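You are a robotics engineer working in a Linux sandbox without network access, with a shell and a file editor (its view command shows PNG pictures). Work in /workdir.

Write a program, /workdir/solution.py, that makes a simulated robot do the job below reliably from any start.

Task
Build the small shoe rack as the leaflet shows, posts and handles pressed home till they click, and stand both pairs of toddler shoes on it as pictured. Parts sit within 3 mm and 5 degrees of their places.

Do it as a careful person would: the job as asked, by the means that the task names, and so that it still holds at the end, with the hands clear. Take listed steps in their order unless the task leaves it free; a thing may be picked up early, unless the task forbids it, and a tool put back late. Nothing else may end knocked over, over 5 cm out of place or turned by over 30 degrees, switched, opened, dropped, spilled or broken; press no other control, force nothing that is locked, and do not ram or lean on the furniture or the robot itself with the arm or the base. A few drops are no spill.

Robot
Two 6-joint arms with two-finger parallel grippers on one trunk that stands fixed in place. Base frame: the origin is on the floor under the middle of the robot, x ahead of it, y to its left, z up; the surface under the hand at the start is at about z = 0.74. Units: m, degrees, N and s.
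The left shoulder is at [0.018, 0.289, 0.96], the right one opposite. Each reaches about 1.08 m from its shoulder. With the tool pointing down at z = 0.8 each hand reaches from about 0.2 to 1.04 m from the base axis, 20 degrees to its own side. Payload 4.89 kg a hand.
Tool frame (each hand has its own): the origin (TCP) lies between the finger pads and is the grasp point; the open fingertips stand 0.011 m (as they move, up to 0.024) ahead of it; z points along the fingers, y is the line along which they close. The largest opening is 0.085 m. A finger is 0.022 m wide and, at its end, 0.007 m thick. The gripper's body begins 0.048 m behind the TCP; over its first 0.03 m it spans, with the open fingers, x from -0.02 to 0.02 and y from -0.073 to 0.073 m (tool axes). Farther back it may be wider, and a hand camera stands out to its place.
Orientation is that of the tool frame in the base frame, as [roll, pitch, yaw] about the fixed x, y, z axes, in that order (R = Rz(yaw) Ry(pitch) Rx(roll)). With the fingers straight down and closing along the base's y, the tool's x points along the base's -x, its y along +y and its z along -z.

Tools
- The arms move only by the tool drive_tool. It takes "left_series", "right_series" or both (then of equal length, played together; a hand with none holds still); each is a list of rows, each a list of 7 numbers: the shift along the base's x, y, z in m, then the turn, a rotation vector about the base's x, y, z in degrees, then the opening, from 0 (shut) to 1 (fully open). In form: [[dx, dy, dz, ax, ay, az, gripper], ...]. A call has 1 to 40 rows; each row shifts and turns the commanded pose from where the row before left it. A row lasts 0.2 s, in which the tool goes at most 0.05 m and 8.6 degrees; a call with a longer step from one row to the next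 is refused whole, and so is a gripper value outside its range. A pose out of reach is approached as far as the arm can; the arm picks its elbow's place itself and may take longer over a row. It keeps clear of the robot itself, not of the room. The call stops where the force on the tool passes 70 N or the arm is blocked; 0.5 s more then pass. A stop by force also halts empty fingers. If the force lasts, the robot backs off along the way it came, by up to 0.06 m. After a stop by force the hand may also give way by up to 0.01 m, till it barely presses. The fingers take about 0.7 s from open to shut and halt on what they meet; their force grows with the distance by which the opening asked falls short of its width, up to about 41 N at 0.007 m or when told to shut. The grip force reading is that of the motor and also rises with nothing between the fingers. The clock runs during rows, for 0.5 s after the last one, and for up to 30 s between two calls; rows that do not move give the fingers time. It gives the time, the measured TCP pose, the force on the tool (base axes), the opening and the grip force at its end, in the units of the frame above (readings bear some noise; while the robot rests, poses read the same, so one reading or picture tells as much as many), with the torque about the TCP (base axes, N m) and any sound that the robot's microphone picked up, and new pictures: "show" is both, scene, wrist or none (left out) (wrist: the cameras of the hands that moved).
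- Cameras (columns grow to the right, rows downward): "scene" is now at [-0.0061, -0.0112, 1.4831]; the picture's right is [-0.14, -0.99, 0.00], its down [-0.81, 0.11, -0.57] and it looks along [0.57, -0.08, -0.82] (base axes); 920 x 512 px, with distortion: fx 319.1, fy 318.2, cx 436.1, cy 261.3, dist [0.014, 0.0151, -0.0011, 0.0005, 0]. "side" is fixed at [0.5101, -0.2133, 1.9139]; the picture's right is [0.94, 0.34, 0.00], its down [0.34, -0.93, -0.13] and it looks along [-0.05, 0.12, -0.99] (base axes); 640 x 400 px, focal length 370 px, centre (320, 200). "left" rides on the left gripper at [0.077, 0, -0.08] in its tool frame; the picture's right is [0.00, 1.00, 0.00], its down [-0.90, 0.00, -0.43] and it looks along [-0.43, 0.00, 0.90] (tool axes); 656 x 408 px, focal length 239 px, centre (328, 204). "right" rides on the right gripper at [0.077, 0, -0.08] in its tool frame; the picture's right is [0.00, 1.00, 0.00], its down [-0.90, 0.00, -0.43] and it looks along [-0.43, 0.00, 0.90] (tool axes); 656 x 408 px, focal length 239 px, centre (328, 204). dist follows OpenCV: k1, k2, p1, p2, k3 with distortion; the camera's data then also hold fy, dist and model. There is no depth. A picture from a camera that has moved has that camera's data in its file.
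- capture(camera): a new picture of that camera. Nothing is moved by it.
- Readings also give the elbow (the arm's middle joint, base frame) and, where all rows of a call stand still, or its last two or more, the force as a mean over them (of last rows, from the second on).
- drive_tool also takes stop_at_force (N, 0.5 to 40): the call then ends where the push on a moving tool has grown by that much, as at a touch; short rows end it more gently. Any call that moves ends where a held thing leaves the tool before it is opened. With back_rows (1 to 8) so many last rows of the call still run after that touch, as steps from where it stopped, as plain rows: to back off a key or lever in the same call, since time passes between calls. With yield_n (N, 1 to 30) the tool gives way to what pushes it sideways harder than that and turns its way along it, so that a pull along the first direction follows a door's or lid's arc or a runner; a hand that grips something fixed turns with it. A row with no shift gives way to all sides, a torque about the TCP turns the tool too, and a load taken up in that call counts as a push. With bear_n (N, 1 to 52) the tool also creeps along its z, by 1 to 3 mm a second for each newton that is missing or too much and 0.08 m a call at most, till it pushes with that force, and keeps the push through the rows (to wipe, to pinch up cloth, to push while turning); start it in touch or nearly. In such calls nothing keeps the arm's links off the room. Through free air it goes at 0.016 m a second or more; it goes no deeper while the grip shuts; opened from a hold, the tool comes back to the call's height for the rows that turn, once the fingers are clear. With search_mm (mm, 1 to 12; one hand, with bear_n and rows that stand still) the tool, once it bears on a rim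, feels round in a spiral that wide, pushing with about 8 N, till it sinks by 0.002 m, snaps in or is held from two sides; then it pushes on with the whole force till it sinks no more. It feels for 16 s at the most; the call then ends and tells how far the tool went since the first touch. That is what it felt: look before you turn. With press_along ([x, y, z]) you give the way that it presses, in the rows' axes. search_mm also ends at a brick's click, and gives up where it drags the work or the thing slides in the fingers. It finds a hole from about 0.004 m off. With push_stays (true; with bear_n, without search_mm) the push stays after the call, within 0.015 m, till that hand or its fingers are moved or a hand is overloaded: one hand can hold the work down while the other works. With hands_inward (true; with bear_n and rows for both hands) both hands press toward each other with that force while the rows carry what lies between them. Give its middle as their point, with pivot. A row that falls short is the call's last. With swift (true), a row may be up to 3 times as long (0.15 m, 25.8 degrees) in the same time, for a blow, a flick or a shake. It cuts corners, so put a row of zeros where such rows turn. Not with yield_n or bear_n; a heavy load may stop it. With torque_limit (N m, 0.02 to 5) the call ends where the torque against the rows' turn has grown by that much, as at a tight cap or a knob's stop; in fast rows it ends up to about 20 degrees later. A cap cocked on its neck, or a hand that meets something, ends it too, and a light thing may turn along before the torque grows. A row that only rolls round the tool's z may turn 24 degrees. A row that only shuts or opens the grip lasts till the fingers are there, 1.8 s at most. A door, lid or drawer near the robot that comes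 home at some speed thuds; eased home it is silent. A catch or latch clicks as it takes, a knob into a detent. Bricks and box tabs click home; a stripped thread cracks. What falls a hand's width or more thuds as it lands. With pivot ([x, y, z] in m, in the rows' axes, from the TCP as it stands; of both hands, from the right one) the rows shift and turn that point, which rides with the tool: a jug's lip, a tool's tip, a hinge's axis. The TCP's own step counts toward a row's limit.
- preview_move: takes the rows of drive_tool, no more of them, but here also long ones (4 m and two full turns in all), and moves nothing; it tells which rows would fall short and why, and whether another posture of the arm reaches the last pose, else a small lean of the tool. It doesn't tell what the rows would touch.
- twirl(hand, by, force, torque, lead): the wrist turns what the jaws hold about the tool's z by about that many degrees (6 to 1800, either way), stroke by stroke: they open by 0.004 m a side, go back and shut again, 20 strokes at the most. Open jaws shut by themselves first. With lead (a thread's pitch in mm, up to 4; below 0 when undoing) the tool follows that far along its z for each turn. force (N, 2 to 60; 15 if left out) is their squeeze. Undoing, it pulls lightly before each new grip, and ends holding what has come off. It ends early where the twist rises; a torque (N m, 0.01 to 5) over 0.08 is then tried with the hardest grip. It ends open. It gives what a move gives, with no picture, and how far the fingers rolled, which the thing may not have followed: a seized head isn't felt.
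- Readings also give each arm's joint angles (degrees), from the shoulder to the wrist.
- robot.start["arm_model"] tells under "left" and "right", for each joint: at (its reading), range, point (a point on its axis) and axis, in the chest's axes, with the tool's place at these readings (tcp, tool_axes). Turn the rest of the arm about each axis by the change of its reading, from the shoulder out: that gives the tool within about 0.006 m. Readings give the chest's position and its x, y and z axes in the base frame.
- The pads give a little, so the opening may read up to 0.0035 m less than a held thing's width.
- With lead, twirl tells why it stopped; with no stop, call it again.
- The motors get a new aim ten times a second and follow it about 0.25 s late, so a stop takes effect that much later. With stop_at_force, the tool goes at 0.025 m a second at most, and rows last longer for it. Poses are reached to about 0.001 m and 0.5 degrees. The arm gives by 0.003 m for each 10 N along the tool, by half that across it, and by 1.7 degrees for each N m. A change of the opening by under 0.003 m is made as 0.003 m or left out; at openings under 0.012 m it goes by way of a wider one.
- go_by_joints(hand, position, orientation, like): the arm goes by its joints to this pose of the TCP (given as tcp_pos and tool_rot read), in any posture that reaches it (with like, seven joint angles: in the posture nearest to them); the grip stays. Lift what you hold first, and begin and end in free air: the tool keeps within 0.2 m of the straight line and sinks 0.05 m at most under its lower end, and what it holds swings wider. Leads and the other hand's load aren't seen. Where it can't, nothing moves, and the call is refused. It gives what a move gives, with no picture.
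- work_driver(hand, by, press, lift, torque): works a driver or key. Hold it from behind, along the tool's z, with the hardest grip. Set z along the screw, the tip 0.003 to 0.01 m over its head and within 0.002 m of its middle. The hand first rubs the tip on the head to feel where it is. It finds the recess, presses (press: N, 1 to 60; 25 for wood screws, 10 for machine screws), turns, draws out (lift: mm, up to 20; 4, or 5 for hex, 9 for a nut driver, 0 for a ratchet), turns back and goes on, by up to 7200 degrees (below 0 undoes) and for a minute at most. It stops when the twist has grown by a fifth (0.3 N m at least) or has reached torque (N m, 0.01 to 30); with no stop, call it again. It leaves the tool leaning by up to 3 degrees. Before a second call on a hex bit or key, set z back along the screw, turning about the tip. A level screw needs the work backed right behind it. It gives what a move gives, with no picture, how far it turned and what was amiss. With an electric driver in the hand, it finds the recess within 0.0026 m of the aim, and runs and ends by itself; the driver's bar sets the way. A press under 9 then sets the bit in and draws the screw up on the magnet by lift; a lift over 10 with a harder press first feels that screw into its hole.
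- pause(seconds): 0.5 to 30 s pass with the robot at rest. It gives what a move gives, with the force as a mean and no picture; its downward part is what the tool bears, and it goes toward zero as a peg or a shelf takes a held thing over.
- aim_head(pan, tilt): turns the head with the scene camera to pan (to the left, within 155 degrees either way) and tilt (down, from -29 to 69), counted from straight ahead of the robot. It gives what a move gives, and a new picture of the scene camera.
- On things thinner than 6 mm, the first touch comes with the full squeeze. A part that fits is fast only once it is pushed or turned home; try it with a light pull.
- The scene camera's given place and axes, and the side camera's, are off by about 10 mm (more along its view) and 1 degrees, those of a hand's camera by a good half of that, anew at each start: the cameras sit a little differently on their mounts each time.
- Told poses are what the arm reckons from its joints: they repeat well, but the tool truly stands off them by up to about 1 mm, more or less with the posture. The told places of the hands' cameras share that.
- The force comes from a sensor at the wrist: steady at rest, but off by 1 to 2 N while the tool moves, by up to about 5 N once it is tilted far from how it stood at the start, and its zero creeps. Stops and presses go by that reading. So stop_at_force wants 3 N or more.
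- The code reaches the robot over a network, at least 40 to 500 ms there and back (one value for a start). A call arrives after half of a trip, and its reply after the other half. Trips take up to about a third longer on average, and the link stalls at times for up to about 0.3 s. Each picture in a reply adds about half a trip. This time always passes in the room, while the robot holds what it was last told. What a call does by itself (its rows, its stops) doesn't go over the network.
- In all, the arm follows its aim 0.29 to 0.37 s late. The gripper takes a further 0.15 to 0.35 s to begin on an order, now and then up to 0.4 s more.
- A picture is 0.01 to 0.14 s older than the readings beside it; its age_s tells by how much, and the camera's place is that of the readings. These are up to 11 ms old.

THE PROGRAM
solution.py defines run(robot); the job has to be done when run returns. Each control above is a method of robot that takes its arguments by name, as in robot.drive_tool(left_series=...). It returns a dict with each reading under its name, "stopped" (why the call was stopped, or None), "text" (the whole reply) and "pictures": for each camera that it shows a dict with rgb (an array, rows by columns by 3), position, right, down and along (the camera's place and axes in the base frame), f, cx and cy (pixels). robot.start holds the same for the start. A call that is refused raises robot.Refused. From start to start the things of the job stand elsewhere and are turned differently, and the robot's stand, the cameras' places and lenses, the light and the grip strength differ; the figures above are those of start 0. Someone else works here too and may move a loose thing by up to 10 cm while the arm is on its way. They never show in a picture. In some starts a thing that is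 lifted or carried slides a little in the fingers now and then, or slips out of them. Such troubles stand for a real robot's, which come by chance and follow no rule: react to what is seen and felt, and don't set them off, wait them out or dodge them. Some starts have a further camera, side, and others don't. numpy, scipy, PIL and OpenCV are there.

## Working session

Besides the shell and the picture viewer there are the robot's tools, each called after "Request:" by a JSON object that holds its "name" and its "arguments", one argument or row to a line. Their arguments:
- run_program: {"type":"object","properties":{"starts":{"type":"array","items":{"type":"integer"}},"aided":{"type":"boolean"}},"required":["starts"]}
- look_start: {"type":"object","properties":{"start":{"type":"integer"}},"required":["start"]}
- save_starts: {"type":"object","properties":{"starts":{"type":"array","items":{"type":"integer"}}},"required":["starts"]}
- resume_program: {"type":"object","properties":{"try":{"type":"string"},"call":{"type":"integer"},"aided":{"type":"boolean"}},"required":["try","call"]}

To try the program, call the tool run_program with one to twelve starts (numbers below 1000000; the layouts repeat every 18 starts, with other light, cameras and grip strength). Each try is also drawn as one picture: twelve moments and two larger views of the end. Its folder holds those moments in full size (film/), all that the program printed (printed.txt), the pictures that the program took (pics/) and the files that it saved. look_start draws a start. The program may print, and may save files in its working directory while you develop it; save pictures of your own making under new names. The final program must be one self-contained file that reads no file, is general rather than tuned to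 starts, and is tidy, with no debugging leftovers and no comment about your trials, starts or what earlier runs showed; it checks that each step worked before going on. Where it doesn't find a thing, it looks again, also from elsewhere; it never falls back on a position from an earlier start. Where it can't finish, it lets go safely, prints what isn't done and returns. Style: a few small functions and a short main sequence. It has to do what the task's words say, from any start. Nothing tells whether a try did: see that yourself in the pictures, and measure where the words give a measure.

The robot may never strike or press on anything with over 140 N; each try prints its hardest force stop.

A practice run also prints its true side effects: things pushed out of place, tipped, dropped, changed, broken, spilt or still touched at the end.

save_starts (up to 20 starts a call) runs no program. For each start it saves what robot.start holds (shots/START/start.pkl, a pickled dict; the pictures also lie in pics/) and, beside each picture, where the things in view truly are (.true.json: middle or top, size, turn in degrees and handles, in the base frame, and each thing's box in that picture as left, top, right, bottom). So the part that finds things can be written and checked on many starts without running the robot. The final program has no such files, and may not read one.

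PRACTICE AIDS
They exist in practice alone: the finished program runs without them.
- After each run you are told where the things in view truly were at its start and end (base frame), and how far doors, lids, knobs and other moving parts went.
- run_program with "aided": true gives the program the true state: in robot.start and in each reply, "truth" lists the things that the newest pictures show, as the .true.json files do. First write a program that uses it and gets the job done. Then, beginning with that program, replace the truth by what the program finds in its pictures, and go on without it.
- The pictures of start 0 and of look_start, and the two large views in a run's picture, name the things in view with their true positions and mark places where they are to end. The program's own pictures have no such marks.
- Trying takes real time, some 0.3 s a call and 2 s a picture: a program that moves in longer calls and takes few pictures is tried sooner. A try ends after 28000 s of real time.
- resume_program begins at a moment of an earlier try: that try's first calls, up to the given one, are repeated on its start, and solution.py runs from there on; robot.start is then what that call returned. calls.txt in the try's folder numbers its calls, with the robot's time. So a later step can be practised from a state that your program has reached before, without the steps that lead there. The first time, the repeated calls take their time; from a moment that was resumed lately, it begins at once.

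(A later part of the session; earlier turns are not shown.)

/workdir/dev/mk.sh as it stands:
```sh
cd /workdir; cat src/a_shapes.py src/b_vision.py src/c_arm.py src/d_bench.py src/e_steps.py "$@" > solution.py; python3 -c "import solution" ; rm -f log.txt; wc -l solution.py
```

```bash
cd /workdir && cat src/e_steps.py
```

```text
# ---------------------------------------------------------------- handling one part

SEATED = 0.006   # a part that stops higher than this above its goal has met a rim


def approach(bench, part, move):
    """Looks at the part from above and brings the hand near it; gives the picture."""
    arm, planned = use(bench, move.arm), part.pose
    arm.opening = 0.085
    far = look_at(bench, part, arm.coordinates(part.pose @ move.take)[6])
    if not confirm(bench, [far], part) or misfit(part.pose, planned, part.shape) > 0.02:
        raise Mishap(f'the {part.kind.name} is no longer where it was')
    arm.opening = move.opening
    travel(bench, back(part.pose @ move.take, APPROACH))
    return far


def push(bench, part, move):
    arm, shift = move.arm, frame(*(move.rest - part.pose)[:3, 3])
    approach(bench, part, move)
    T = part.pose @ move.take
    arm.feel(back(T, APPROACH - 0.01), T)
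    arm.feel(T, shift @ part.pose @ move.grip, force=10)
    part.pose = arm.pose @ inv(move.grip)
    arm.move(part.pose @ move.take, withdrawn(part.pose @ move.take), pace=0.4)


def pick_up(bench, part, move):
    """Looks at the part once more from close by, and takes it."""
    arm, far = move.arm, approach(bench, part, move)
    near = arm.look()
    if not (confirm(bench, [near], part) and confirm(bench, [far, near], part)):
        raise Mishap(f'the {part.kind.name} has moved')
    T = part.pose @ move.take
    arm.feel(back(T, APPROACH - 0.01), T)
    short = apply(inv(arm.pose), T[:3, 3])[2]
    if short > 0.007:
        raise Mishap(f'the fingers met something on their way round the {part.kind.name}')
    if short > 0.0008:
        arm.move(back(arm.pose, 0.001))
    arm.grip(0)
    part.socket = None
    if abs(arm.width - move.width) > 0.003 + 0.12 * move.width:
        raise Mishap(f'the {part.kind.name} is not between the fingers')
    part.pose = T @ inv(move.grip)


def see_in_hand(bench, view, part):
    """Corrects the pose of the part in the hand, where it may have slid, tipped or sit off its middle."""
    tool, others, poses = view.hand.pose, bench.others(part), [part.pose]
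    if part.kind is POST:
        poses += [tool @ frame(ry=tip) @ inv(tool) @ part.pose for tip in (3, -3, 7, -7, 12, -12)]
    if part.kind in (RAIL, HANDLE):
        poses += [part.pose @ mm(x=shift) for shift in (15, -15, 30, -30)]
    play = (4, 2, 3, 3, 3, 3) if part.kind.shoe else (0.01 if part.kind is ROD else 4, 1, 2, 0.1, 1, 0.2)
    best, about = (0.45, part.pose), frame(*(tool - part.pose)[:3, 3]) @ part.pose
    for pose in poses:
        trial = Thing(HELD_POST if part.kind is POST else part.shape, pose)
        refine([view], trial, others, play, (10, 6, 4, 2.5), about)
        score = support([view], trial, others) - 0.08 * (pose is not poses[0])
        best = max(best, (score, trial.pose), key=lambda b: b[0])
    part.pose = best[1]


def lower(arm, part, goal, force):
    """Lowers the part till it touches, and tells how far above its goal it stays."""
    T = goal @ inv(part.pose) @ arm.pose
    above = up(T, min(arm.pose[2, 3] - T[2, 3], HOVER - 0.005))
    carry(arm, part, lambda: arm.feel(above, up(T, -0.006), force=force))
    return arm.pose[2, 3] - T[2, 3]


def seat(arm, part, goal):
    """Lowers the part into its place, feeling for the way in; tells whether it went home."""
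    kind, arm.heard = part.kind, ''
    gap = lower(arm, part, goal, 4)
    if kind.shoe:
        return gap < 0.01
    if kind is ROD:
        return gap < 0.002 or lower(arm, part, goal, 10) < 0.0035
    for force in (15, 20):
        if gap > (SEATED if kind.clicks else 0.002):
            gap = lower(arm, part, goal, force)
    if gap > SEATED:
        height = arm.pose[2, 3]
        carry(arm, part, lambda: arm.drive([STILL] * 3, bear_n=12, search_mm=4, press_along=[0, 0, -1]))
        gap -= height - arm.pose[2, 3]
    if gap < SEATED and kind.clicks and 'snap' not in arm.heard:
        carry(arm, part, lambda: arm.drive([[0, 0, -0.0035, 0, 0, 0]] * 4 + [STILL]))
    return gap < SEATED or 'snap' in arm.heard


def let_go(bench):
    arm = bench.arm
    arm.grip(release(bench, arm.pose, arm.width))
    away = allowed(bench, withdrawn(arm.pose))
    rise = [up(away, 0.05)] if angle(-UP, away[:3, 2]) > 45 else []
    arm.move(away, *rise, pace=0.4)


def hover(arm, part, goal):
    """The tool's pose at which the part hangs just above its goal."""
    return up(goal @ inv(part.pose) @ arm.pose, HOVER)


def set_down(bench, part, goal):
    travel(bench, hover(bench.arm, part, goal), part)
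    lower(bench.arm, part, up(goal, -0.004), 3)
    let_go(bench)


def put_in(bench, part, goal):
    """Carries the part to its place, looks at it and the rack once more, and seats it."""
    arm, place = bench.arm, inv(bench.rack.pose) @ goal
    to_corner = bench.rack.pose[:3, :3] @ (-0.11 - place[0, 3], 0.2 * place[1, 3], 0)
    via = [frame(*to_corner) @ hover(arm, part, goal)] if part.kind is POST else []
    for shift in (0, 1.2, -1.2):
        travel(bench, hover(arm, part, bench.rack.pose @ place), part, via)
        view, via = arm.look(), []
        see_in_hand(bench, view, part)
        if not confirm(bench, [view], bench.rack):
            raise Mishap('the rack is no longer where it was')
        if seat(arm, part, bench.rack.pose @ place @ mm(x=shift)):
            part.pose = bench.rack.pose @ place
            return let_go(bench)
        carry(arm, part, lambda: arm.move(up(arm.pose, 0.02), pace=0.3))
    raise Mishap(f"the {part.kind.name} won't go in")


def press_home(bench, part):
    """Presses on top of a part with the shut fingertips, and listens for the click."""
    arm, skin = bench.arm, part.skin()
    T = frame(*part.middle()[:2], skin[:, 2].max() + 0.024) @ DOWN
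    arm.opening, arm.heard = 0, ''
    travel(bench, up(T, 0.02))
    arm.feel(up(T, 0.015), up(T, -0.006))
    arm.drive([STILL] * 10, bear_n=38)
    arm.move(up(arm.pose, APPROACH), pace=0.4)
    return 'snap' in arm.heard


def in_place(bench, part, place, limit):
    """Whether a part is seen within `limit` and 4 degrees of its place."""
    off = [inv(bench.rack.pose @ place @ twin) @ part.pose for twin in part.kind.twins]
    if part.kind in (POST, ROD):
        ends = part.shape.bounds[[0, -1]] * (1, 0, 0)
        return any(norm(apply(T, ends) - ends, axis=1).max() < limit for T in off)
    return any(norm(T[:2, 3]) < limit and abs(T[2, 3]) < 0.005 and norm(turn_of(T)) < 4 for T in off)


def inspect(bench, part):
    """Looks at a part from above; tells whether it and the rack are about where they should be."""
    bench.arm.opening = 0.085
    view = look_at(bench, part)
    return confirm(bench, [view], bench.rack) and confirm(bench, [view], part)


def transfer(bench, part, move):
    """Carries a part to its place or to a stop on its way; if that fails, sets it back."""
    arm, origin = move.arm, part.pose
    try:
        pick_up(bench, part, move)
        origin = part.pose
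        if move.rest is None:
            put_in(bench, part, move.goal)
        else:
            set_down(bench, part, move.goal)
            part.pose = move.rest
    except Mishap:
        bench.failed.append((arm, move.number))
        if arm.holds() and abs(arm.width - move.width) < 0.01:
            set_down(bench, part, origin)
        raise


def bring(bench, part, move, place):
    """Makes one move with a part; tells whether the part now sits at its place."""
    (transfer if move.width else push)(bench, part, move)
    if part.kind.clicks and move.rest is None and 'snap' in move.arm.heard:
        return True
    if not inspect(bench, part):
        raise Mishap(f'the {part.kind.name} is not where it was let go')
    if not in_place(bench, part, place, 0.0023 if part.kind.shoe else 0.004):
        return False
    if not part.kind.clicks or press_home(bench, part):
        return True
    if part.kind is POST:   # it clicks one way up only, though its ends look alike
        part.socket = place @ frame(rz=180)
        part.pose = bench.rack.pose @ part.socket
    return False


# ---------------------------------------------------------------- the job

def fit(bench, kind, place):
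    """Gets a part of this kind to its place. After a mishap it looks for all things anew."""
    bench.failed, part, upset = [], None, False
    for _ in range(12):
        try:
            if upset:
                let_go(bench)
                survey(bench, suspect=part)
            upset, part = False, None
            part, move = choose(bench, kind, bench.rack.pose @ place)
            if bring(bench, part, move, place):
                return bench.tick_off(part, place)
        except Mishap as mishap:
            print(f'{kind.name}: {mishap}; looking again')
            upset = True
    raise Failure(f'the {kind.name} could not be put in its place')


def check_shoes(bench):
    """Looks at each shoe on the rack once more; gives the steps that have to be done again."""
    again = []
    for kind, place in PLACES[-len(SHOES):]:
        shoe = next(shoe for shoe in bench.shoes if shoe.kind is kind)
        use(bench, min(bench.arms, key=lambda arm: arm.stretch(shoe.pose @ DOWN)))
        if not (inspect(bench, shoe) and in_place(bench, shoe, place, 0.003)):
            bench.shoes.remove(shoe)
            bench.parts.append(shoe)
            again.append((kind, place))
    return again


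def work_through(bench, todo):
    while todo:
        fit(bench, *todo[0])
        todo.pop(0)


def run(robot):
    bench, todo = Bench(robot), list(PLACES)
    try:
        get_to_know(bench)
        work_through(bench, todo)
        todo += check_shoes(bench)
        work_through(bench, todo)
    except (Failure, Mishap, robot.Refused) as reason:
        print(f'Stopped: {reason}. Not done:', ', '.join(kind.name for kind, _ in todo))
        with suppress(Mishap):
            let_go(bench)
    with suppress(Mishap):
        park(bench)
```

```bash
cd /workdir && cat dev/mock.py | head -150; cat dev/log.py; cat dev/stress.py; cat dev/lg.sh
```

```text
"""kinematic mock: python3 dev/mock.py LAYOUT [slip_prob move_prob seed]"""
import sys,os,pickle,time,numpy as np,cv2
lay=sys.argv[1]; ps,pm,seed=(list(map(float,sys.argv[2:]))+[0,0,0])[:3]
os.makedirs(f'/tmp/mock{lay}',exist_ok=True); os.chdir(f'/tmp/mock{lay}')
exec(compile(open('/workdir/solution.py').read(),'solution.py','exec'))
rng=np.random.default_rng(int(seed)); K={k.name:k for k in [POST,RAIL,ROD,HANDLE,*SHOES]}
COL=dict(blue=(40,75,130),white=(215,215,220),pink=(190,110,150),teal=(40,120,115))
class Robot:
    class Refused(Exception): pass
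    def __init__(s):
        s.start=pickle.load(open(f'/workdir/shots/{lay}/start.pkl','rb')); d=pickle.load(open(f'/workdir/runs/011_start{lay}/v016.pkl','rb'))
        s.rack=Thing(TIER,d['rack']); s.z=d['rack'][2,3]; s.wall=d['wall']; s.parts=[Thing(K[k].shape,p,K[k]) for k,p in d['parts']]
        s.T={h:frame(*s.start[h+'_tcp_pos'],*s.start[h+'_tool_rot']) for h in('left','right')}; s.w=dict(left=.085,right=.085); s.held={}; s.t=0; s.slip=None; s.snapped=set()
    def reply(s,stopped=None,text=''):
        r=dict(stopped=stopped,text=text,time_s=s.t)
        for h,T in s.T.items(): r.update({h+'_tcp_pos':T[:3,3].tolist(),h+'_tool_rot':Rotation.from_matrix(T[:3,:3]).as_euler('xyz',degrees=True).tolist(),h+'_width':s.w[h],h+'_ft_force':[0,0,0]})
        return r
    def place(s,p,tol=.006):
        for k,pl in PLACES:
            G=s.rack.pose@pl
            if k is p.kind and norm((p.pose-G)[:2,3])<tol and p.pose[2,3]<G[2,3]+.02 and p.pose[2,3]>G[2,3]-.02: return G
    def drop(s,p,wild=False):
        G=s.place(p)
        if G is not None and not wild: p.pose[2,3]=G[2,3]; return
        rest=p.kind.rests[rng.integers(len(p.kind.rests))] if wild else p.kind.rests[0]
        if wild and p.kind is POST: rest=p.kind.rests[1]
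        x,y=p.middle()[:2]
        if wild: x,y=s.rack.pose[:2,3]+(-.19,rng.choice([-.29,-.33,0.0])*(p.kind is not ROD)+(p.kind is ROD)*-.2)
        p.pose=frame(x,y,rz=heading(p.pose))@lying(p.shape,rest,s.z)
    def drive_tool(s,left_series=None,right_series=None,**o):
        h='left' if left_series else 'right'; rows=np.array(left_series or right_series); text=''; s.t+=.6
        assert len(rows)<=40 and norm(rows[:,:3],axis=1).max()<=.05 and norm(rows[:,3:6],axis=1).max()<=8.6 and (rows[:,6]>=0).all() and (rows[:,6]<=1).all()
        if 'bear_n' in o: return s.reply(None,'heard: snap' if o['bear_n']>30 else '')
        for r in rows:
            s.t+=.2; T=s.T[h]; N=twist(T[:3,3]+r[:3],r[3:6])@frame(*-T[:3,3])@T; s.T[h]=N; w=r[6]*.085
            if h in s.held and w>s.w[h]: s.drop(s.held.pop(h)[0])
            if h not in s.held:
                s.w[h]=w
                for p in s.parts if w==0 else []:
                    q=apply(inv(N),p.skin()); q=q[(abs(q[:,0])<.011)&(abs(q[:,2]-.005)<.019)&(abs(q[:,1])<.032)]
                    if len(q)>2:
                        s.w[h]=min((g[1] for g in p.kind.grips),key=lambda g:abs(g-np.ptp(q[:,1]))); s.held[h]=p,inv(N)@p.pose; s.slip=rng.integers(4,12) if rng.random()<ps else None; break
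            else:
                p,G=s.held[h]; p.pose=N@G; P=s.place(p); low=(p.pose[2,3]-P[2,3]) if P is not None else p.skin()[:,2].min()-s.z
                if s.slip is not None:
                    s.slip-=1
                    if s.slip==0: s.held.pop(h); s.w[h]=0; s.slip=None; s.drop(p,True); return s.reply('the held thing left the tool')
                if low<0 and r[2]<0:
                    s.T[h]=up(N,-low); p.pose=s.T[h]@G
                    if o: return s.reply('changed by as much as was asked')
                    if P is not None and p.kind.clicks and p not in s.snapped: s.snapped.add(p); text='heard: snap'
        if not s.held and not o and rng.random()<pm:
            p=min(s.parts,key=lambda p:norm(p.middle()-s.T[h][:3,3]))
            if s.place(p) is None and p.kind is not POST: p.pose=frame(*rng.uniform(-.025,.025,2))@p.pose
        return s.reply(None,text)
    def capture(s,camera):
        T=s.T[camera]; C=frame(.077,0,-.08); C[:3,:3]=Rotation.from_matrix(np.c_[(0,1,0),(-.9,0,-.43),(-.43,0,.9)]).as_matrix(); C=T@C
        v,u=np.mgrid[:408,:656]; rays=np.dstack([(u-327.5)/239,(v-203.5)/239,np.ones(u.shape)])@C[:3,:3].T; eye=C[:3,3]
        D=np.where(rays[...,2]<-.01,(s.z-eye[2])/np.minimum(rays[...,2],-.01),9); P=eye+rays*D[...,None]-s.rack.pose[:3,3]
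        im=np.zeros((408,656,3),np.float32)+(110,110,112); im[(P[...,1]<s.wall-s.rack.pose[1,3])&(P[...,1]>-.62)&(P[...,0]>-.3)&(P[...,0]<.3)]=(150,105,55)
        im[(abs(P[...,1])<.46)&(P[...,0]>-.275)&(P[...,0]<.085)]=(85,85,90); D=D+.002
        for t in [s.rack,*s.parts,Thing(hand_shape(round(1000*s.w[camera])),T)]:
            e=apply(inv(t.pose),eye)
            for pc in t.shape.pieces:
                q=apply(inv(C)@t.pose,pc.corners)
                if q[:,2].max()<.01: continue
                px=q[:,:2]/np.maximum(q[:,2:],1e-3)*239+(327.5,203.5); (a,b),(c,d)=np.clip(px.min(0),0,(656,408)).astype(int),np.clip(px.max(0)+2,0,(656,408)).astype(int)
                if a>=c or b>=d: continue
                sl=(rays[b:d,a:c]@(t.pose[:3,:3]@pc.planes[:,:3].T)+1e-12).astype(np.float32); re=-(pc.planes[:,:3]@e+pc.planes[:,3]).astype(np.float32)/sl
                en=np.where(sl<0,re,0).max(2); hit=(en>0)&(en<np.minimum(np.where(sl>0,re,9).min(2),D[b:d,a:c]))
                D[b:d,a:c][hit]=en[hit]; im[b:d,a:c][hit]=COL.get(pc.colour,(200,200,200) if t.kind else (20,20,20))
        r=s.reply(); r['pictures']={camera:dict(rgb=cv2.GaussianBlur(im,(0,0),.8).astype(np.uint8),position=eye,right=C[:3,0],down=C[:3,1],along=C[:3,2],f=239,cx=328,cy=204)}
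        return r
    def pause(s,seconds): s.t+=seconds; return s.reply()
R=Robot(); t0=time.time(); run(R)
print([(p.kind.name,(p.middle()-R.rack.pose[:3,3]).round(3)*1000) for p in R.parts if R.place(p,.003) is None]); print('placed',sum(R.place(p,.003) is not None for p in R.parts),'of 17; sim',round(R.t),'real',round(time.time()-t0))


# ---- development logging only
import pickle as _pk, time as _time, traceback as _tb
_LOG=open('log.txt','w',buffering=1); _S=dict(n=0,calls=0,t=0,truth={},bench=None)
def _log(*a): _LOG.write(f"[{_S['calls']} t{_S['t']:.0f}] "+' '.join(str(x) for x in a)+'\n')
np.set_printoptions(precision=1,suppress=True,linewidth=200)
_read=Arm.read
def _r(self,reply):
    _read(self,reply); _S['t']=reply['time_s']; _S['calls']+=1; self.force=reply[self.name+'_ft_force']
    ex=[l for l in reply['text'].splitlines() if not l.startswith(('left_','right_','chest','head','time_s','stop')) and 'joints allow' not in l]
    if reply['stopped'] and 'as much as was asked' not in reply['stopped']: ex.append(reply['stopped'][:150])
    if ex: _log('   !',ex)
Arm.read=_r
def _look(self):
    r=self.robot.capture(camera=self.name); _S['calls']+=1; _S['n']+=1; _S['truth']=r.get('truth') or []
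    v=View(r['pictures'][self.name],self.camera,Thing(hand_shape(round(1000*self.width)),self.pose)); v.n=_S['n']
    b=_S['bench']
    _pk.dump(dict(pic={**r['pictures'][self.name],'rgb':cv2.imencode('.png',r['pictures'][self.name]['rgb'])[1]},truth=_S['truth'],hand=self.name,pose=self.pose,width=self.width,cam=(self.camera.pose,self.camera.grey),
        rack=b.rack.pose,built=_S.setdefault('built',[]),parts=[(p.kind.name,p.pose) for p in b.parts],shoes=[(p.kind.name,p.pose) for p in b.shoes],holders=[(h.shape is RING,h.pose) for h in b.holders],origin=b.origin,wall=b.wall,area=b.area),open(f"v{_S['n']:03}.pkl",'wb'))
    return v
Arm.look=_look
def _err(t):
    key={'post':'rack post','rod':'shelf rod'}.get(t.kind.name,t.kind.name.replace(' shoe','')) if t.kind else 'bottom tier'
    m=t.middle() if t.kind else apply(t.pose,TIER.middle)
    c=[x for x in _S['truth'] if key in x['name']]
    if not c: return ''
    x=min(c,key=lambda x:norm(m-x['centre'])); return f"err {(m-x['centre'])*1000} {wrap(2*(heading(t.pose)-x['yaw']+(90 if not t.kind or t.kind is RAIL else 0)))/2:.1f} tilt {angle(t.pose[:3,0 if t.kind is POST else 2],UP):.0f}/{x['tilt']}"
def _wrap(name,after):
    f=globals()[name]
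    def g(*a,**k):
        try: r=f(*a,**k)
        except (Mishap,Failure) as e:
            if name in('bring','choose'): _log('MISHAP',e)
            raise
        after(r,*a,**k); return r
    globals()[name]=g
_settle=settle
def settle(v,t,o): _S['score']=_settle(v,t,o); return _S['score']
_wrap('confirm',lambda r,b,v,t: len(v)<3 and _log('  confirm',t.kind.name if t.kind else 'rack',[x.n for x in v],r,f"{_S['score']:.2f}",_err(t)))
_wrap('search',lambda r,b,v,l,st,least: _log('  search',l[0].kind.name,len(st),[(r.kind.name,(r.middle()-b.origin)*1000,round(heading(r.pose)),round(angle(r.pose[:3,2],UP)),_err(r)) for r in l if r.pose is not None]))
def _d(arm,T): c=arm.coordinates(T); return f'l{norm(c[3:6]):.0f}y{c[6]:.0f}'
_wrap('survey',lambda r,*a,**k: _log('  survey',_S['n'],'lost',[p.kind.name for p in _S['bench'].parts if p.pose is None]))
_wrap('bring',lambda *a: 0)
_wrap('choose',lambda r,b,k,g: _log('MOVE',k.name,r[1].arm.name,f'{r[1].cost:.1f}',(r[0].middle()-b.origin)*1000,_d(r[1].arm,r[0].pose@r[1].take),_d(r[1].arm,r[1].goal@r[1].grip) if r[1].width else 'PUSH','' if r[1].rest is None else ('via',(r[1].rest[:3,3]-b.origin)*1000)))
_wrap('pick_up',lambda r,b,p,m: _log('  picked',f'w{m.arm.width*1000:.1f}',(inv(m.arm.pose)@p.pose)[:3,3]*1000-inv(m.grip)[:3,3]*1000))
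_sih=see_in_hand
def see_in_hand(b,v,p):
    a=inv(v.hand.pose)@p.pose; m=apply(a,p.shape.middle); _sih(b,v,p); c=inv(v.hand.pose)@p.pose
    _log('  inhand',v.n,(apply(c,p.shape.middle)-m)*1000,turn_of(c@inv(a)),f'{support([v],p,b.others(p)):.2f}',_err(p))
_wrap('lower',lambda r,a,p,g,f: _log('  lower',f,f'gap {r*1000:.1f}',a.force))
_wrap('seat',lambda r,a,p,g: _log('  seat',r,a.heard,a.force))
_wrap('press_home',lambda r,b,p: _log('  press',r))
_wrap('in_place',lambda r,b,p,pl,lim: _log('  in_place',r,min(((inv(b.rack.pose@pl@t)@p.pose)[:3,3]*1000 for t in p.kind.twins),key=norm),min((turn_of(inv(b.rack.pose@pl@t)@p.pose) for t in p.kind.twins),key=norm)))
_wrap('calibrate',lambda r,v,t: _log('calibrated',t.pose[:3,3]*1000,[np.r_[a.camera.pose[:3,3]*1000,turn_of(a.camera.pose)] for a in _S['bench'].arms],support(v,t,[]).round(2),_err(t)))
_wrap('find_wall',lambda r,b,v: _log('wall',round(b.wall-b.origin[1],3)))
_bi=Bench.tick_off
def _b(self,part,place): _bi(self,part,place); part.kind.shoe or _S['built'].append((part.kind.name,place))
Bench.tick_off=_b
_init=Bench.__init__
def _i(self,robot): _init(self,robot); _S['bench']=self; _S['calls']=0
Bench.__init__=_i
_run=run
def run(robot):
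    try: _run(robot)
    except Exception: _log(_tb.format_exc()); raise
    _log('END cpu',round(_time.process_time()))


# ---- practice stress test: lets parts fall on purpose
_P={'post':.3,'end rail':.7,'rod':.35,'handle':.7}
_pu=pick_up
def pick_up(b,p,m):
    _pu(b,p,m)
    if 'rng' not in _S: _S['rng']=np.random.default_rng(int(abs(b.rack.pose[:3,3]).sum()*1e7)); _S['dropped']=set()
    if id(p) not in _S['dropped']:
        _S['dropped'].add(id(p))
        if _S['rng'].random()<_P.get(p.kind.name,.8): _S['drop']=int(_S['rng'].choice([3,4,4,5,6,7,9,12,15]))
_dr=Arm.drive
def _drv(self,rows,**o):
    k=_S.pop('drop',None)
    if k is None: return _dr(self,rows,**o)
    r=np.c_[rows,np.zeros(len(rows))][:k]; r[-2:,6]=(self.width+.012)/.085
    self.read(self.robot.drive_tool(**{self.name+'_series':r.tolist()})); self.opening=r[-1,6]*.085
    _log('DROP row',k,(self.pose[:3,3]-_S['bench'].origin)*1000); raise Mishap('dropped on purpose')
Arm.drive=_drv
_ch=choose
def choose(b,k,g):
    try: return _ch(b,k,g)
    except Mishap:
        _S['stuck']=_S.get('stuck',0)+1
        if _S['stuck']>=2: raise Failure('stuck')
        raise
def work_through(bench,todo):
    while todo:
        _S['stuck']=0; k=todo[0][0]
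        try: fit(bench,*todo[0]); _log('DONE',k.name)
        except Failure as e:
            _log('FAILED',k.name,e,'view',_S['n'])
            if k in (POST,RAIL): raise
            lost=[p for p in bench.parts if p.kind is k][:1] if k.shoe else []
            for p in lost: bench.parts.remove(p); bench.holders+=[Thing(RING,p.pose)]*(p.pose is not None)
        todo.pop(0)
def check_shoes(b): return []
# lg.sh run from-pattern count
grep -v "joints allow a turn about the tool's z of: [^']*\"\]$" /workdir/runs/$1/log.txt | sed -n "/$2/,\$p" | grep -v "confirm rack.*True\|confirm .*[0-9], [0-9]*\] True" | sed 's/"\(left\|right\) joints allow[^"]*",* *//; s/array//g; s/  */ /g' | head -$3 | cut -c1-${4:-135}
```

```bash
cd /workdir && (for l in 0 2 5 8 13; do OMP_NUM_THREADS=1 timeout 280 python3 dev/mock.py $l > /tmp/m$l.out 2>&1; done &  for l in 1 4 7 12 15 16; do OMP_NUM_THREADS=1 timeout 280 python3 dev/mock.py $l > /tmp/m$l.out 2>&1; done; wait); for l in 0 1 2 4 5 7 8 12 13 15 16; do echo == $l; tail -4 /tmp/m$l.out | cut -c1-220; done
```

```text
Still running in the background as job /tmp/bash_jobs.1000/78bf60c8f4f3 (pid 8736).
```

```bash
cat /tmp/bash_jobs.1000/78bf60c8f4f3/stdout; cd /workdir; for l in 0 1 2 4 5 7 8 12 13 15 16; do echo == $l; grep -c "^.*MOVE" /tmp/mock$l/log.txt; grep "MISHAP\|via" /tmp/mock$l/log.txt | cut -c1-160; done
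```

```text
== 0
handle: the handle is not where it was let go; looking again
[]
placed 17 of 17; sim 536 real 106
== 1
[]
placed 17 of 17; sim 468 real 83
== 2
[]
placed 17 of 17; sim 453 real 87
== 4
[]
placed 17 of 17; sim 485 real 104
== 5
[]
placed 17 of 17; sim 459 real 90
== 7
[]
placed 17 of 17; sim 483 real 98
== 8
[]
placed 17 of 17; sim 460 real 95
== 12
[]
placed 17 of 17; sim 462 real 99
== 13
[]
placed 17 of 17; sim 475 real 93
== 15
[]
placed 17 of 17; sim 483 real 98
== 16
[]
placed 17 of 17; sim 462 real 94
== 0
19
[173 t315] MOVE handle right 4.3 [-163.9 -203.     9.8] l7y-1 l75y-0 ('via', array([ -86.7, -214. ,    0. ]))
[185 t338] MISHAP the handle is not where it was let go
[213 t382] MOVE handle right 3.1 [-163.9 -203.     9.8] l7y-1 l75y45 ('via', array([-208.4, -165.6,    0. ]))
== 1
17
== 2
17
== 4
18
[185 t330] MOVE handle right 3.5 [-175.6  -88.8    9.8] l7y-17 l75y-0 ('via', array([-172.5, -114.1,    0. ]))
== 5
17
== 7
18
[185 t327] MOVE handle right 4.2 [-220.2  -87.     9.8] l7y178 l75y-0 ('via', array([-175. , -115.7,    0. ]))
== 8
17
== 12
17
== 13
17
== 15
18
[95 t168] MOVE end rail right -1.5 [-186.2  182.1   22.7] l0y1 l0y-0 ('via', array([-182.1,  110.4,    0. ]))
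== 16
17
```

```bash
cd /workdir; sed -n '/\[173 t315/,/\[240 /p' /tmp/mock0/log.txt | cut -c1-200 | head -50; grep "via" runs/015_start*/log.txt | cut -c1-200
```

```text
[173 t315]   confirm rack [55] True 0.99 
[173 t315]   confirm rod [55] True 0.95 
[173 t315]   in_place True [ 0.1  0.  -0. ] [ 0.  0. -0.]
[173 t315] MOVE handle right 4.3 [-163.9 -203.     9.8] l7y-1 l75y-0 ('via', array([ -86.7, -214. ,    0. ]))
[175 t318]   confirm handle [56] True 0.96 
[177 t319]   confirm handle [57] True 0.97 
[177 t319]   confirm handle [56, 57] True 0.98 
[179 t324]   picked w12.0 [0. 0. 0.]
[181 t332]   lower 3 gap -6.0 [0, 0, 0]
[185 t338]   confirm rack [58] True 0.99 
[185 t338]   confirm handle [58] False 0.18 
[185 t338] MISHAP the handle is not where it was let go
[200 t359]   search handle 1 [('handle', array([-163.9, -203. ,    9.8]), 179, 102, '')]
[200 t359]   search handle 1 [('handle', array([-107.9, -196.5,   23.9]), 179, 0, '')]
[200 t359]   survey 64 lost []
[200 t359] MOVE handle right 1.3 [-107.9 -196.5   23.9] l0y-1 l0y-0 
[203 t366]   confirm handle [65] True 0.95 
[205 t368]   confirm handle [66] True 0.95 
[205 t368]   confirm handle [65, 66] True 0.98 
[207 t372]   picked w12.0 [0. 0. 0.]
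[209 t375]   inhand 67 [-0.2  0.   0. ] [ 0.  -0.1  0. ] 0.96 
[209 t375]   confirm rack [67] True 0.99 
[210 t378]   lower 4 gap -0.0 [0, 0, 0]
[211 t379]    ! ['heard: snap']
[211 t379]   seat True heard: snap [0, 0, 0]
[213 t382] MOVE handle right 3.1 [-163.9 -203.     9.8] l7y-1 l75y45 ('via', array([-208.4, -165.6,    0. ]))
[215 t384]   confirm handle [68] True 0.96 
[217 t386]   confirm handle [69] True 0.97 
[217 t386]   confirm handle [68, 69] True 0.98 
[219 t390]   picked w12.0 [-0. -0. -0.]
[221 t398]   lower 3 gap 3.9 [0, 0, 0]
[225 t405]   confirm rack [70] True 0.98 
[225 t405]   confirm handle [70] True 0.93 
[225 t405]   in_place False [-214.  -325.1 -155.5] [ 0.   0.  45.1]
[225 t405] MOVE handle right 0.3 [-214.2 -159.7   23.9] l0y45 l0y-0 
[227 t408]   confirm handle [71] True 0.97 
[229 t410]   confirm handle [72] True 0.98 
[229 t410]   confirm handle [71, 72] True 0.99 
[231 t414]   picked w12.0 [0. 0. 0.]
[233 t418]   inhand 73 [-0.1  0.  -0.1] [ 0.   0.1 -0. ] 0.97 
[233 t418]   confirm rack [73] True 0.99 
[234 t421]   lower 4 gap 0.1 [0, 0, 0]
[235 t422]    ! ['heard: snap']
[235 t422]   seat True heard: snap [0, 0, 0]
[237 t425] MOVE left pink shoe right 0.1 [ -0.3 275.1  32.4] l0y4 l0y-0 
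[239 t427]   confirm left pink shoe [74] True 0.93 
[241 t429]   confirm left pink shoe [75] True 0.97 
[241 t429]   confirm left pink shoe [74, 75] True 0.98 
[243 t433]   picked w38.0 [ 0. -0.  0.]
[245 t436]   inhand 76 [ 0.1 -0.   0.4] [-0.1 -0.3 -0. ] 0.96 
runs/015_start33/log.txt:[100 t240] MOVE end rail right -1.5 [-186.3  180.6   22.8] l0y0 l0y-0 ('via', array([-185. ,  110.6,    0. ]))
runs/015_start35/log.txt:[95 t257] MOVE end rail left -1.4 [-181.7  186.5   22.7] l0y-1 l0y-0 ('via', array([-189.9,  112.2,    0. ]))
runs/015_start36/log.txt:[176 t475] MOVE handle right 4.3 [-164.2 -203.3    9.8] l7y-1 l75y45 ('via', array([ -92. , -364.5,    0. ]))
runs/015_start36/log.txt:[201 t540] MOVE handle right 3.0 [-183.9 -136.6    9.8] l7y-9 l75y45 ('via', array([-212. , -164.5,    0. ]))
runs/015_start37/log.txt:[171 t584] MOVE post right 6.4 [  54.5 -167.2   74.5] l60y-2 l30y90 ('via', array([-98.8, -72.3,   8. ]))
runs/015_start37/log.txt:[230 t760] MOVE post right 0.1 [  12.5 -166.5   39.2] l3y-2 l0y90 ('via', array([-113.8,   27.7,    8. ]))
runs/015_start39/log.txt:[252 t574] MOVE handle right 2.9 [-217.3 -198.7    9.8] l7y2 l75y45 ('via', array([-214.9, -166.7,    0. ]))
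runs/015_start40/log.txt:[188 t427] MOVE handle right 3.6 [-175.3  -87.7    9.8] l7y-17 l75y0 ('via', array([-178.6, -112. ,    0. ]))
runs/015_start42/log.txt:[106 t294] MOVE post left 0.4 [-94.7 -34.9  27. ] l7y1 l0y-0 ('via', array([-92.7, 358. ,   8. ]))
runs/015_start42/log.txt:[174 t481] MOVE post left 5.9 [ -62.5 -164.4   74.4] l60y1 l30y-0 ('via', array([-137.7,  358. ,    8. ]))
runs/015_start42/log.txt:[211 t566] MOVE post right 6.2 [ -62.5 -165.    74.5] l60y-0 l30y-90 ('via', array([-102.2,  -12.5,    8. ]))
runs/015_start43/log.txt:[191 t453] MOVE handle right 3.0 [-220.   -87.8    9.8] l7y-2 l75y45 ('via', array([-236.2, -141.9,    0. ]))
```

```bash
cd /workdir; cat dev/h.py
```

```text
import sys,pickle,time,glob,os
for f in sorted(glob.glob('/workdir/src/[a-z]_*.py')): exec(compile(open(f).read(),f,'exec'))
np.set_printoptions(precision=2,suppress=True,linewidth=200)
STARTS=(0,4,5,6,7,9,11,12,13,14,15,17)
def loadv(f,cams):
    d=pickle.load(open(f,'rb')); h=d['hand']; st=d['state']
    v=View(d['pic'],cams[h],Thing(hand_shape(round(1000*st[h+'_width'])),frame(*st[h+'_tcp_pos'],*st[h+'_tool_rot'])))
    v.truth=d['truth']; return v
def draw(view,things,sc=1.5,hand=False):
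    im=cv2.resize(np.clip(view.rgb*(2.5 if hand else 1),0,255).astype(np.uint8),None,fx=sc,fy=sc,interpolation=cv2.INTER_CUBIC)
    for t in things:
        P,miss,_=view.edges(t,[o for o in things if o is not t],2.5)
        for a,m in zip((view.project(P)[0]+.5)*sc-.5,miss): cv2.circle(im,tuple(np.round(a*16).astype(int).tolist()),14,(0,255,0) if abs(m)<1.5 else (255,0,0),-1,cv2.LINE_AA,4)
    if hand:
        for p in view.hand.shape.pieces:
            q=view.project(apply(view.hand.pose,p.corners))[0]
            cv2.polylines(im,[cv2.convexHull(np.clip(q*sc,-5000,5000).astype(np.int32))],True,(255,255,0),1)
    return im
def save(name,ims,cols=2):
    ims=[i[::-1,::-1] for i in ims]
    h=max(i.shape[0] for i in ims); w=max(i.shape[1] for i in ims)
    W=np.zeros((h*((len(ims)+cols-1)//cols),w*cols,3),np.uint8)
    for n,i in enumerate(ims): W[n//cols*h:n//cols*h+i.shape[0],n%cols*w:n%cols*w+i.shape[1]]=i
    cv2.imwrite(name,W[...,::-1])
cal=pickle.load(open('/workdir/v/cal.pkl','rb'))
def cams_of(s):
    c={}
    for k,(p,g) in cal[s][0].items(): c[k]=Camera(); c[k].pose=p; c[k].grey=g
    return c

KINDS={k.name:k for k in [POST,RAIL,ROD,HANDLE,*SHOES]}
def lv(run,n):
    """load a logged view with its bench"""
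    import types
    d=pickle.load(open(f'/workdir/runs/{run}/v{n:03}.pkl','rb'))
    cam=Camera(); cam.pose,cam.grey=d['cam']
    v=View({**d['pic'],'rgb':cv2.imdecode(d['pic']['rgb'],1)},cam,Thing(hand_shape(round(1000*d['width'])),d['pose'])); v.truth=d['truth']; v.d=d
    b=Bench.__new__(Bench); b.origin,b.wall=d['origin'],d['wall']; b.area=d.get('area') or (d['origin'] is not None and (d['origin'][:2]+(-.26,-.43),d['origin'][:2]+(.075,.43)))
    b.rack=Thing(Shape(TIER.pieces+[p.moved(pl) for k,pl in d['built'] for p in KINDS[k].shape.pieces]),d['rack'])
    b.parts=[Thing(KINDS[k].shape,p,KINDS[k]) for k,p in d['parts']]
    b.shoes=[Thing(KINDS[k].shape,p,KINDS[k]) for k,p in d.get('shoes',[])]; b.failed=[]; b.brush=0
    b.holders=[Thing(RING if r else STANDS,p) for r,p in d['holders']]
    return v,b

def with_arms(run,v,b):
    import types,re
    st=pickle.load(open('/workdir/shots/0/start.pkl','rb')); r=types.SimpleNamespace(start=st)
    b.arms=[Arm(r,'left'),Arm(r,'right')]; b.arm=b.arms[v.d['hand']=='right']; return b
def desc(b,part,m):
    if not m: return None
    d=lambda T: (lambda c: f'l{norm(c[3:6]):.0f}y{c[6]:.0f}')(m.arm.coordinates(T))
    return m.arm.name,m.number,round(float(m.cost),1),d(part.pose@m.take),d((m.rest if m.goal is None else m.goal)@m.grip),'PUSH' if not m.width else round(1000*(m.opening-m.width)),None if m.rest is None else (((m.rest[:3,3]-b.origin)*1000).round(),round(heading(m.rest)),m.goal is not None and round(angle(m.goal[:3,2],UP)))
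def plan(b,p,g):
    for b.brush in (0,.003):
        if m:=direct_move(b,p,p.pose,g) or detour(b,p,p.pose,g) or longer_detour(b,p,p.pose,g) or push_free(b,p,p.pose,g): return m
```

```bash
cd /workdir && rm -rf src_019 && cp -r src src_019 && sh dev/mk.sh dev/log.py
```

```text
1435 solution.py
```

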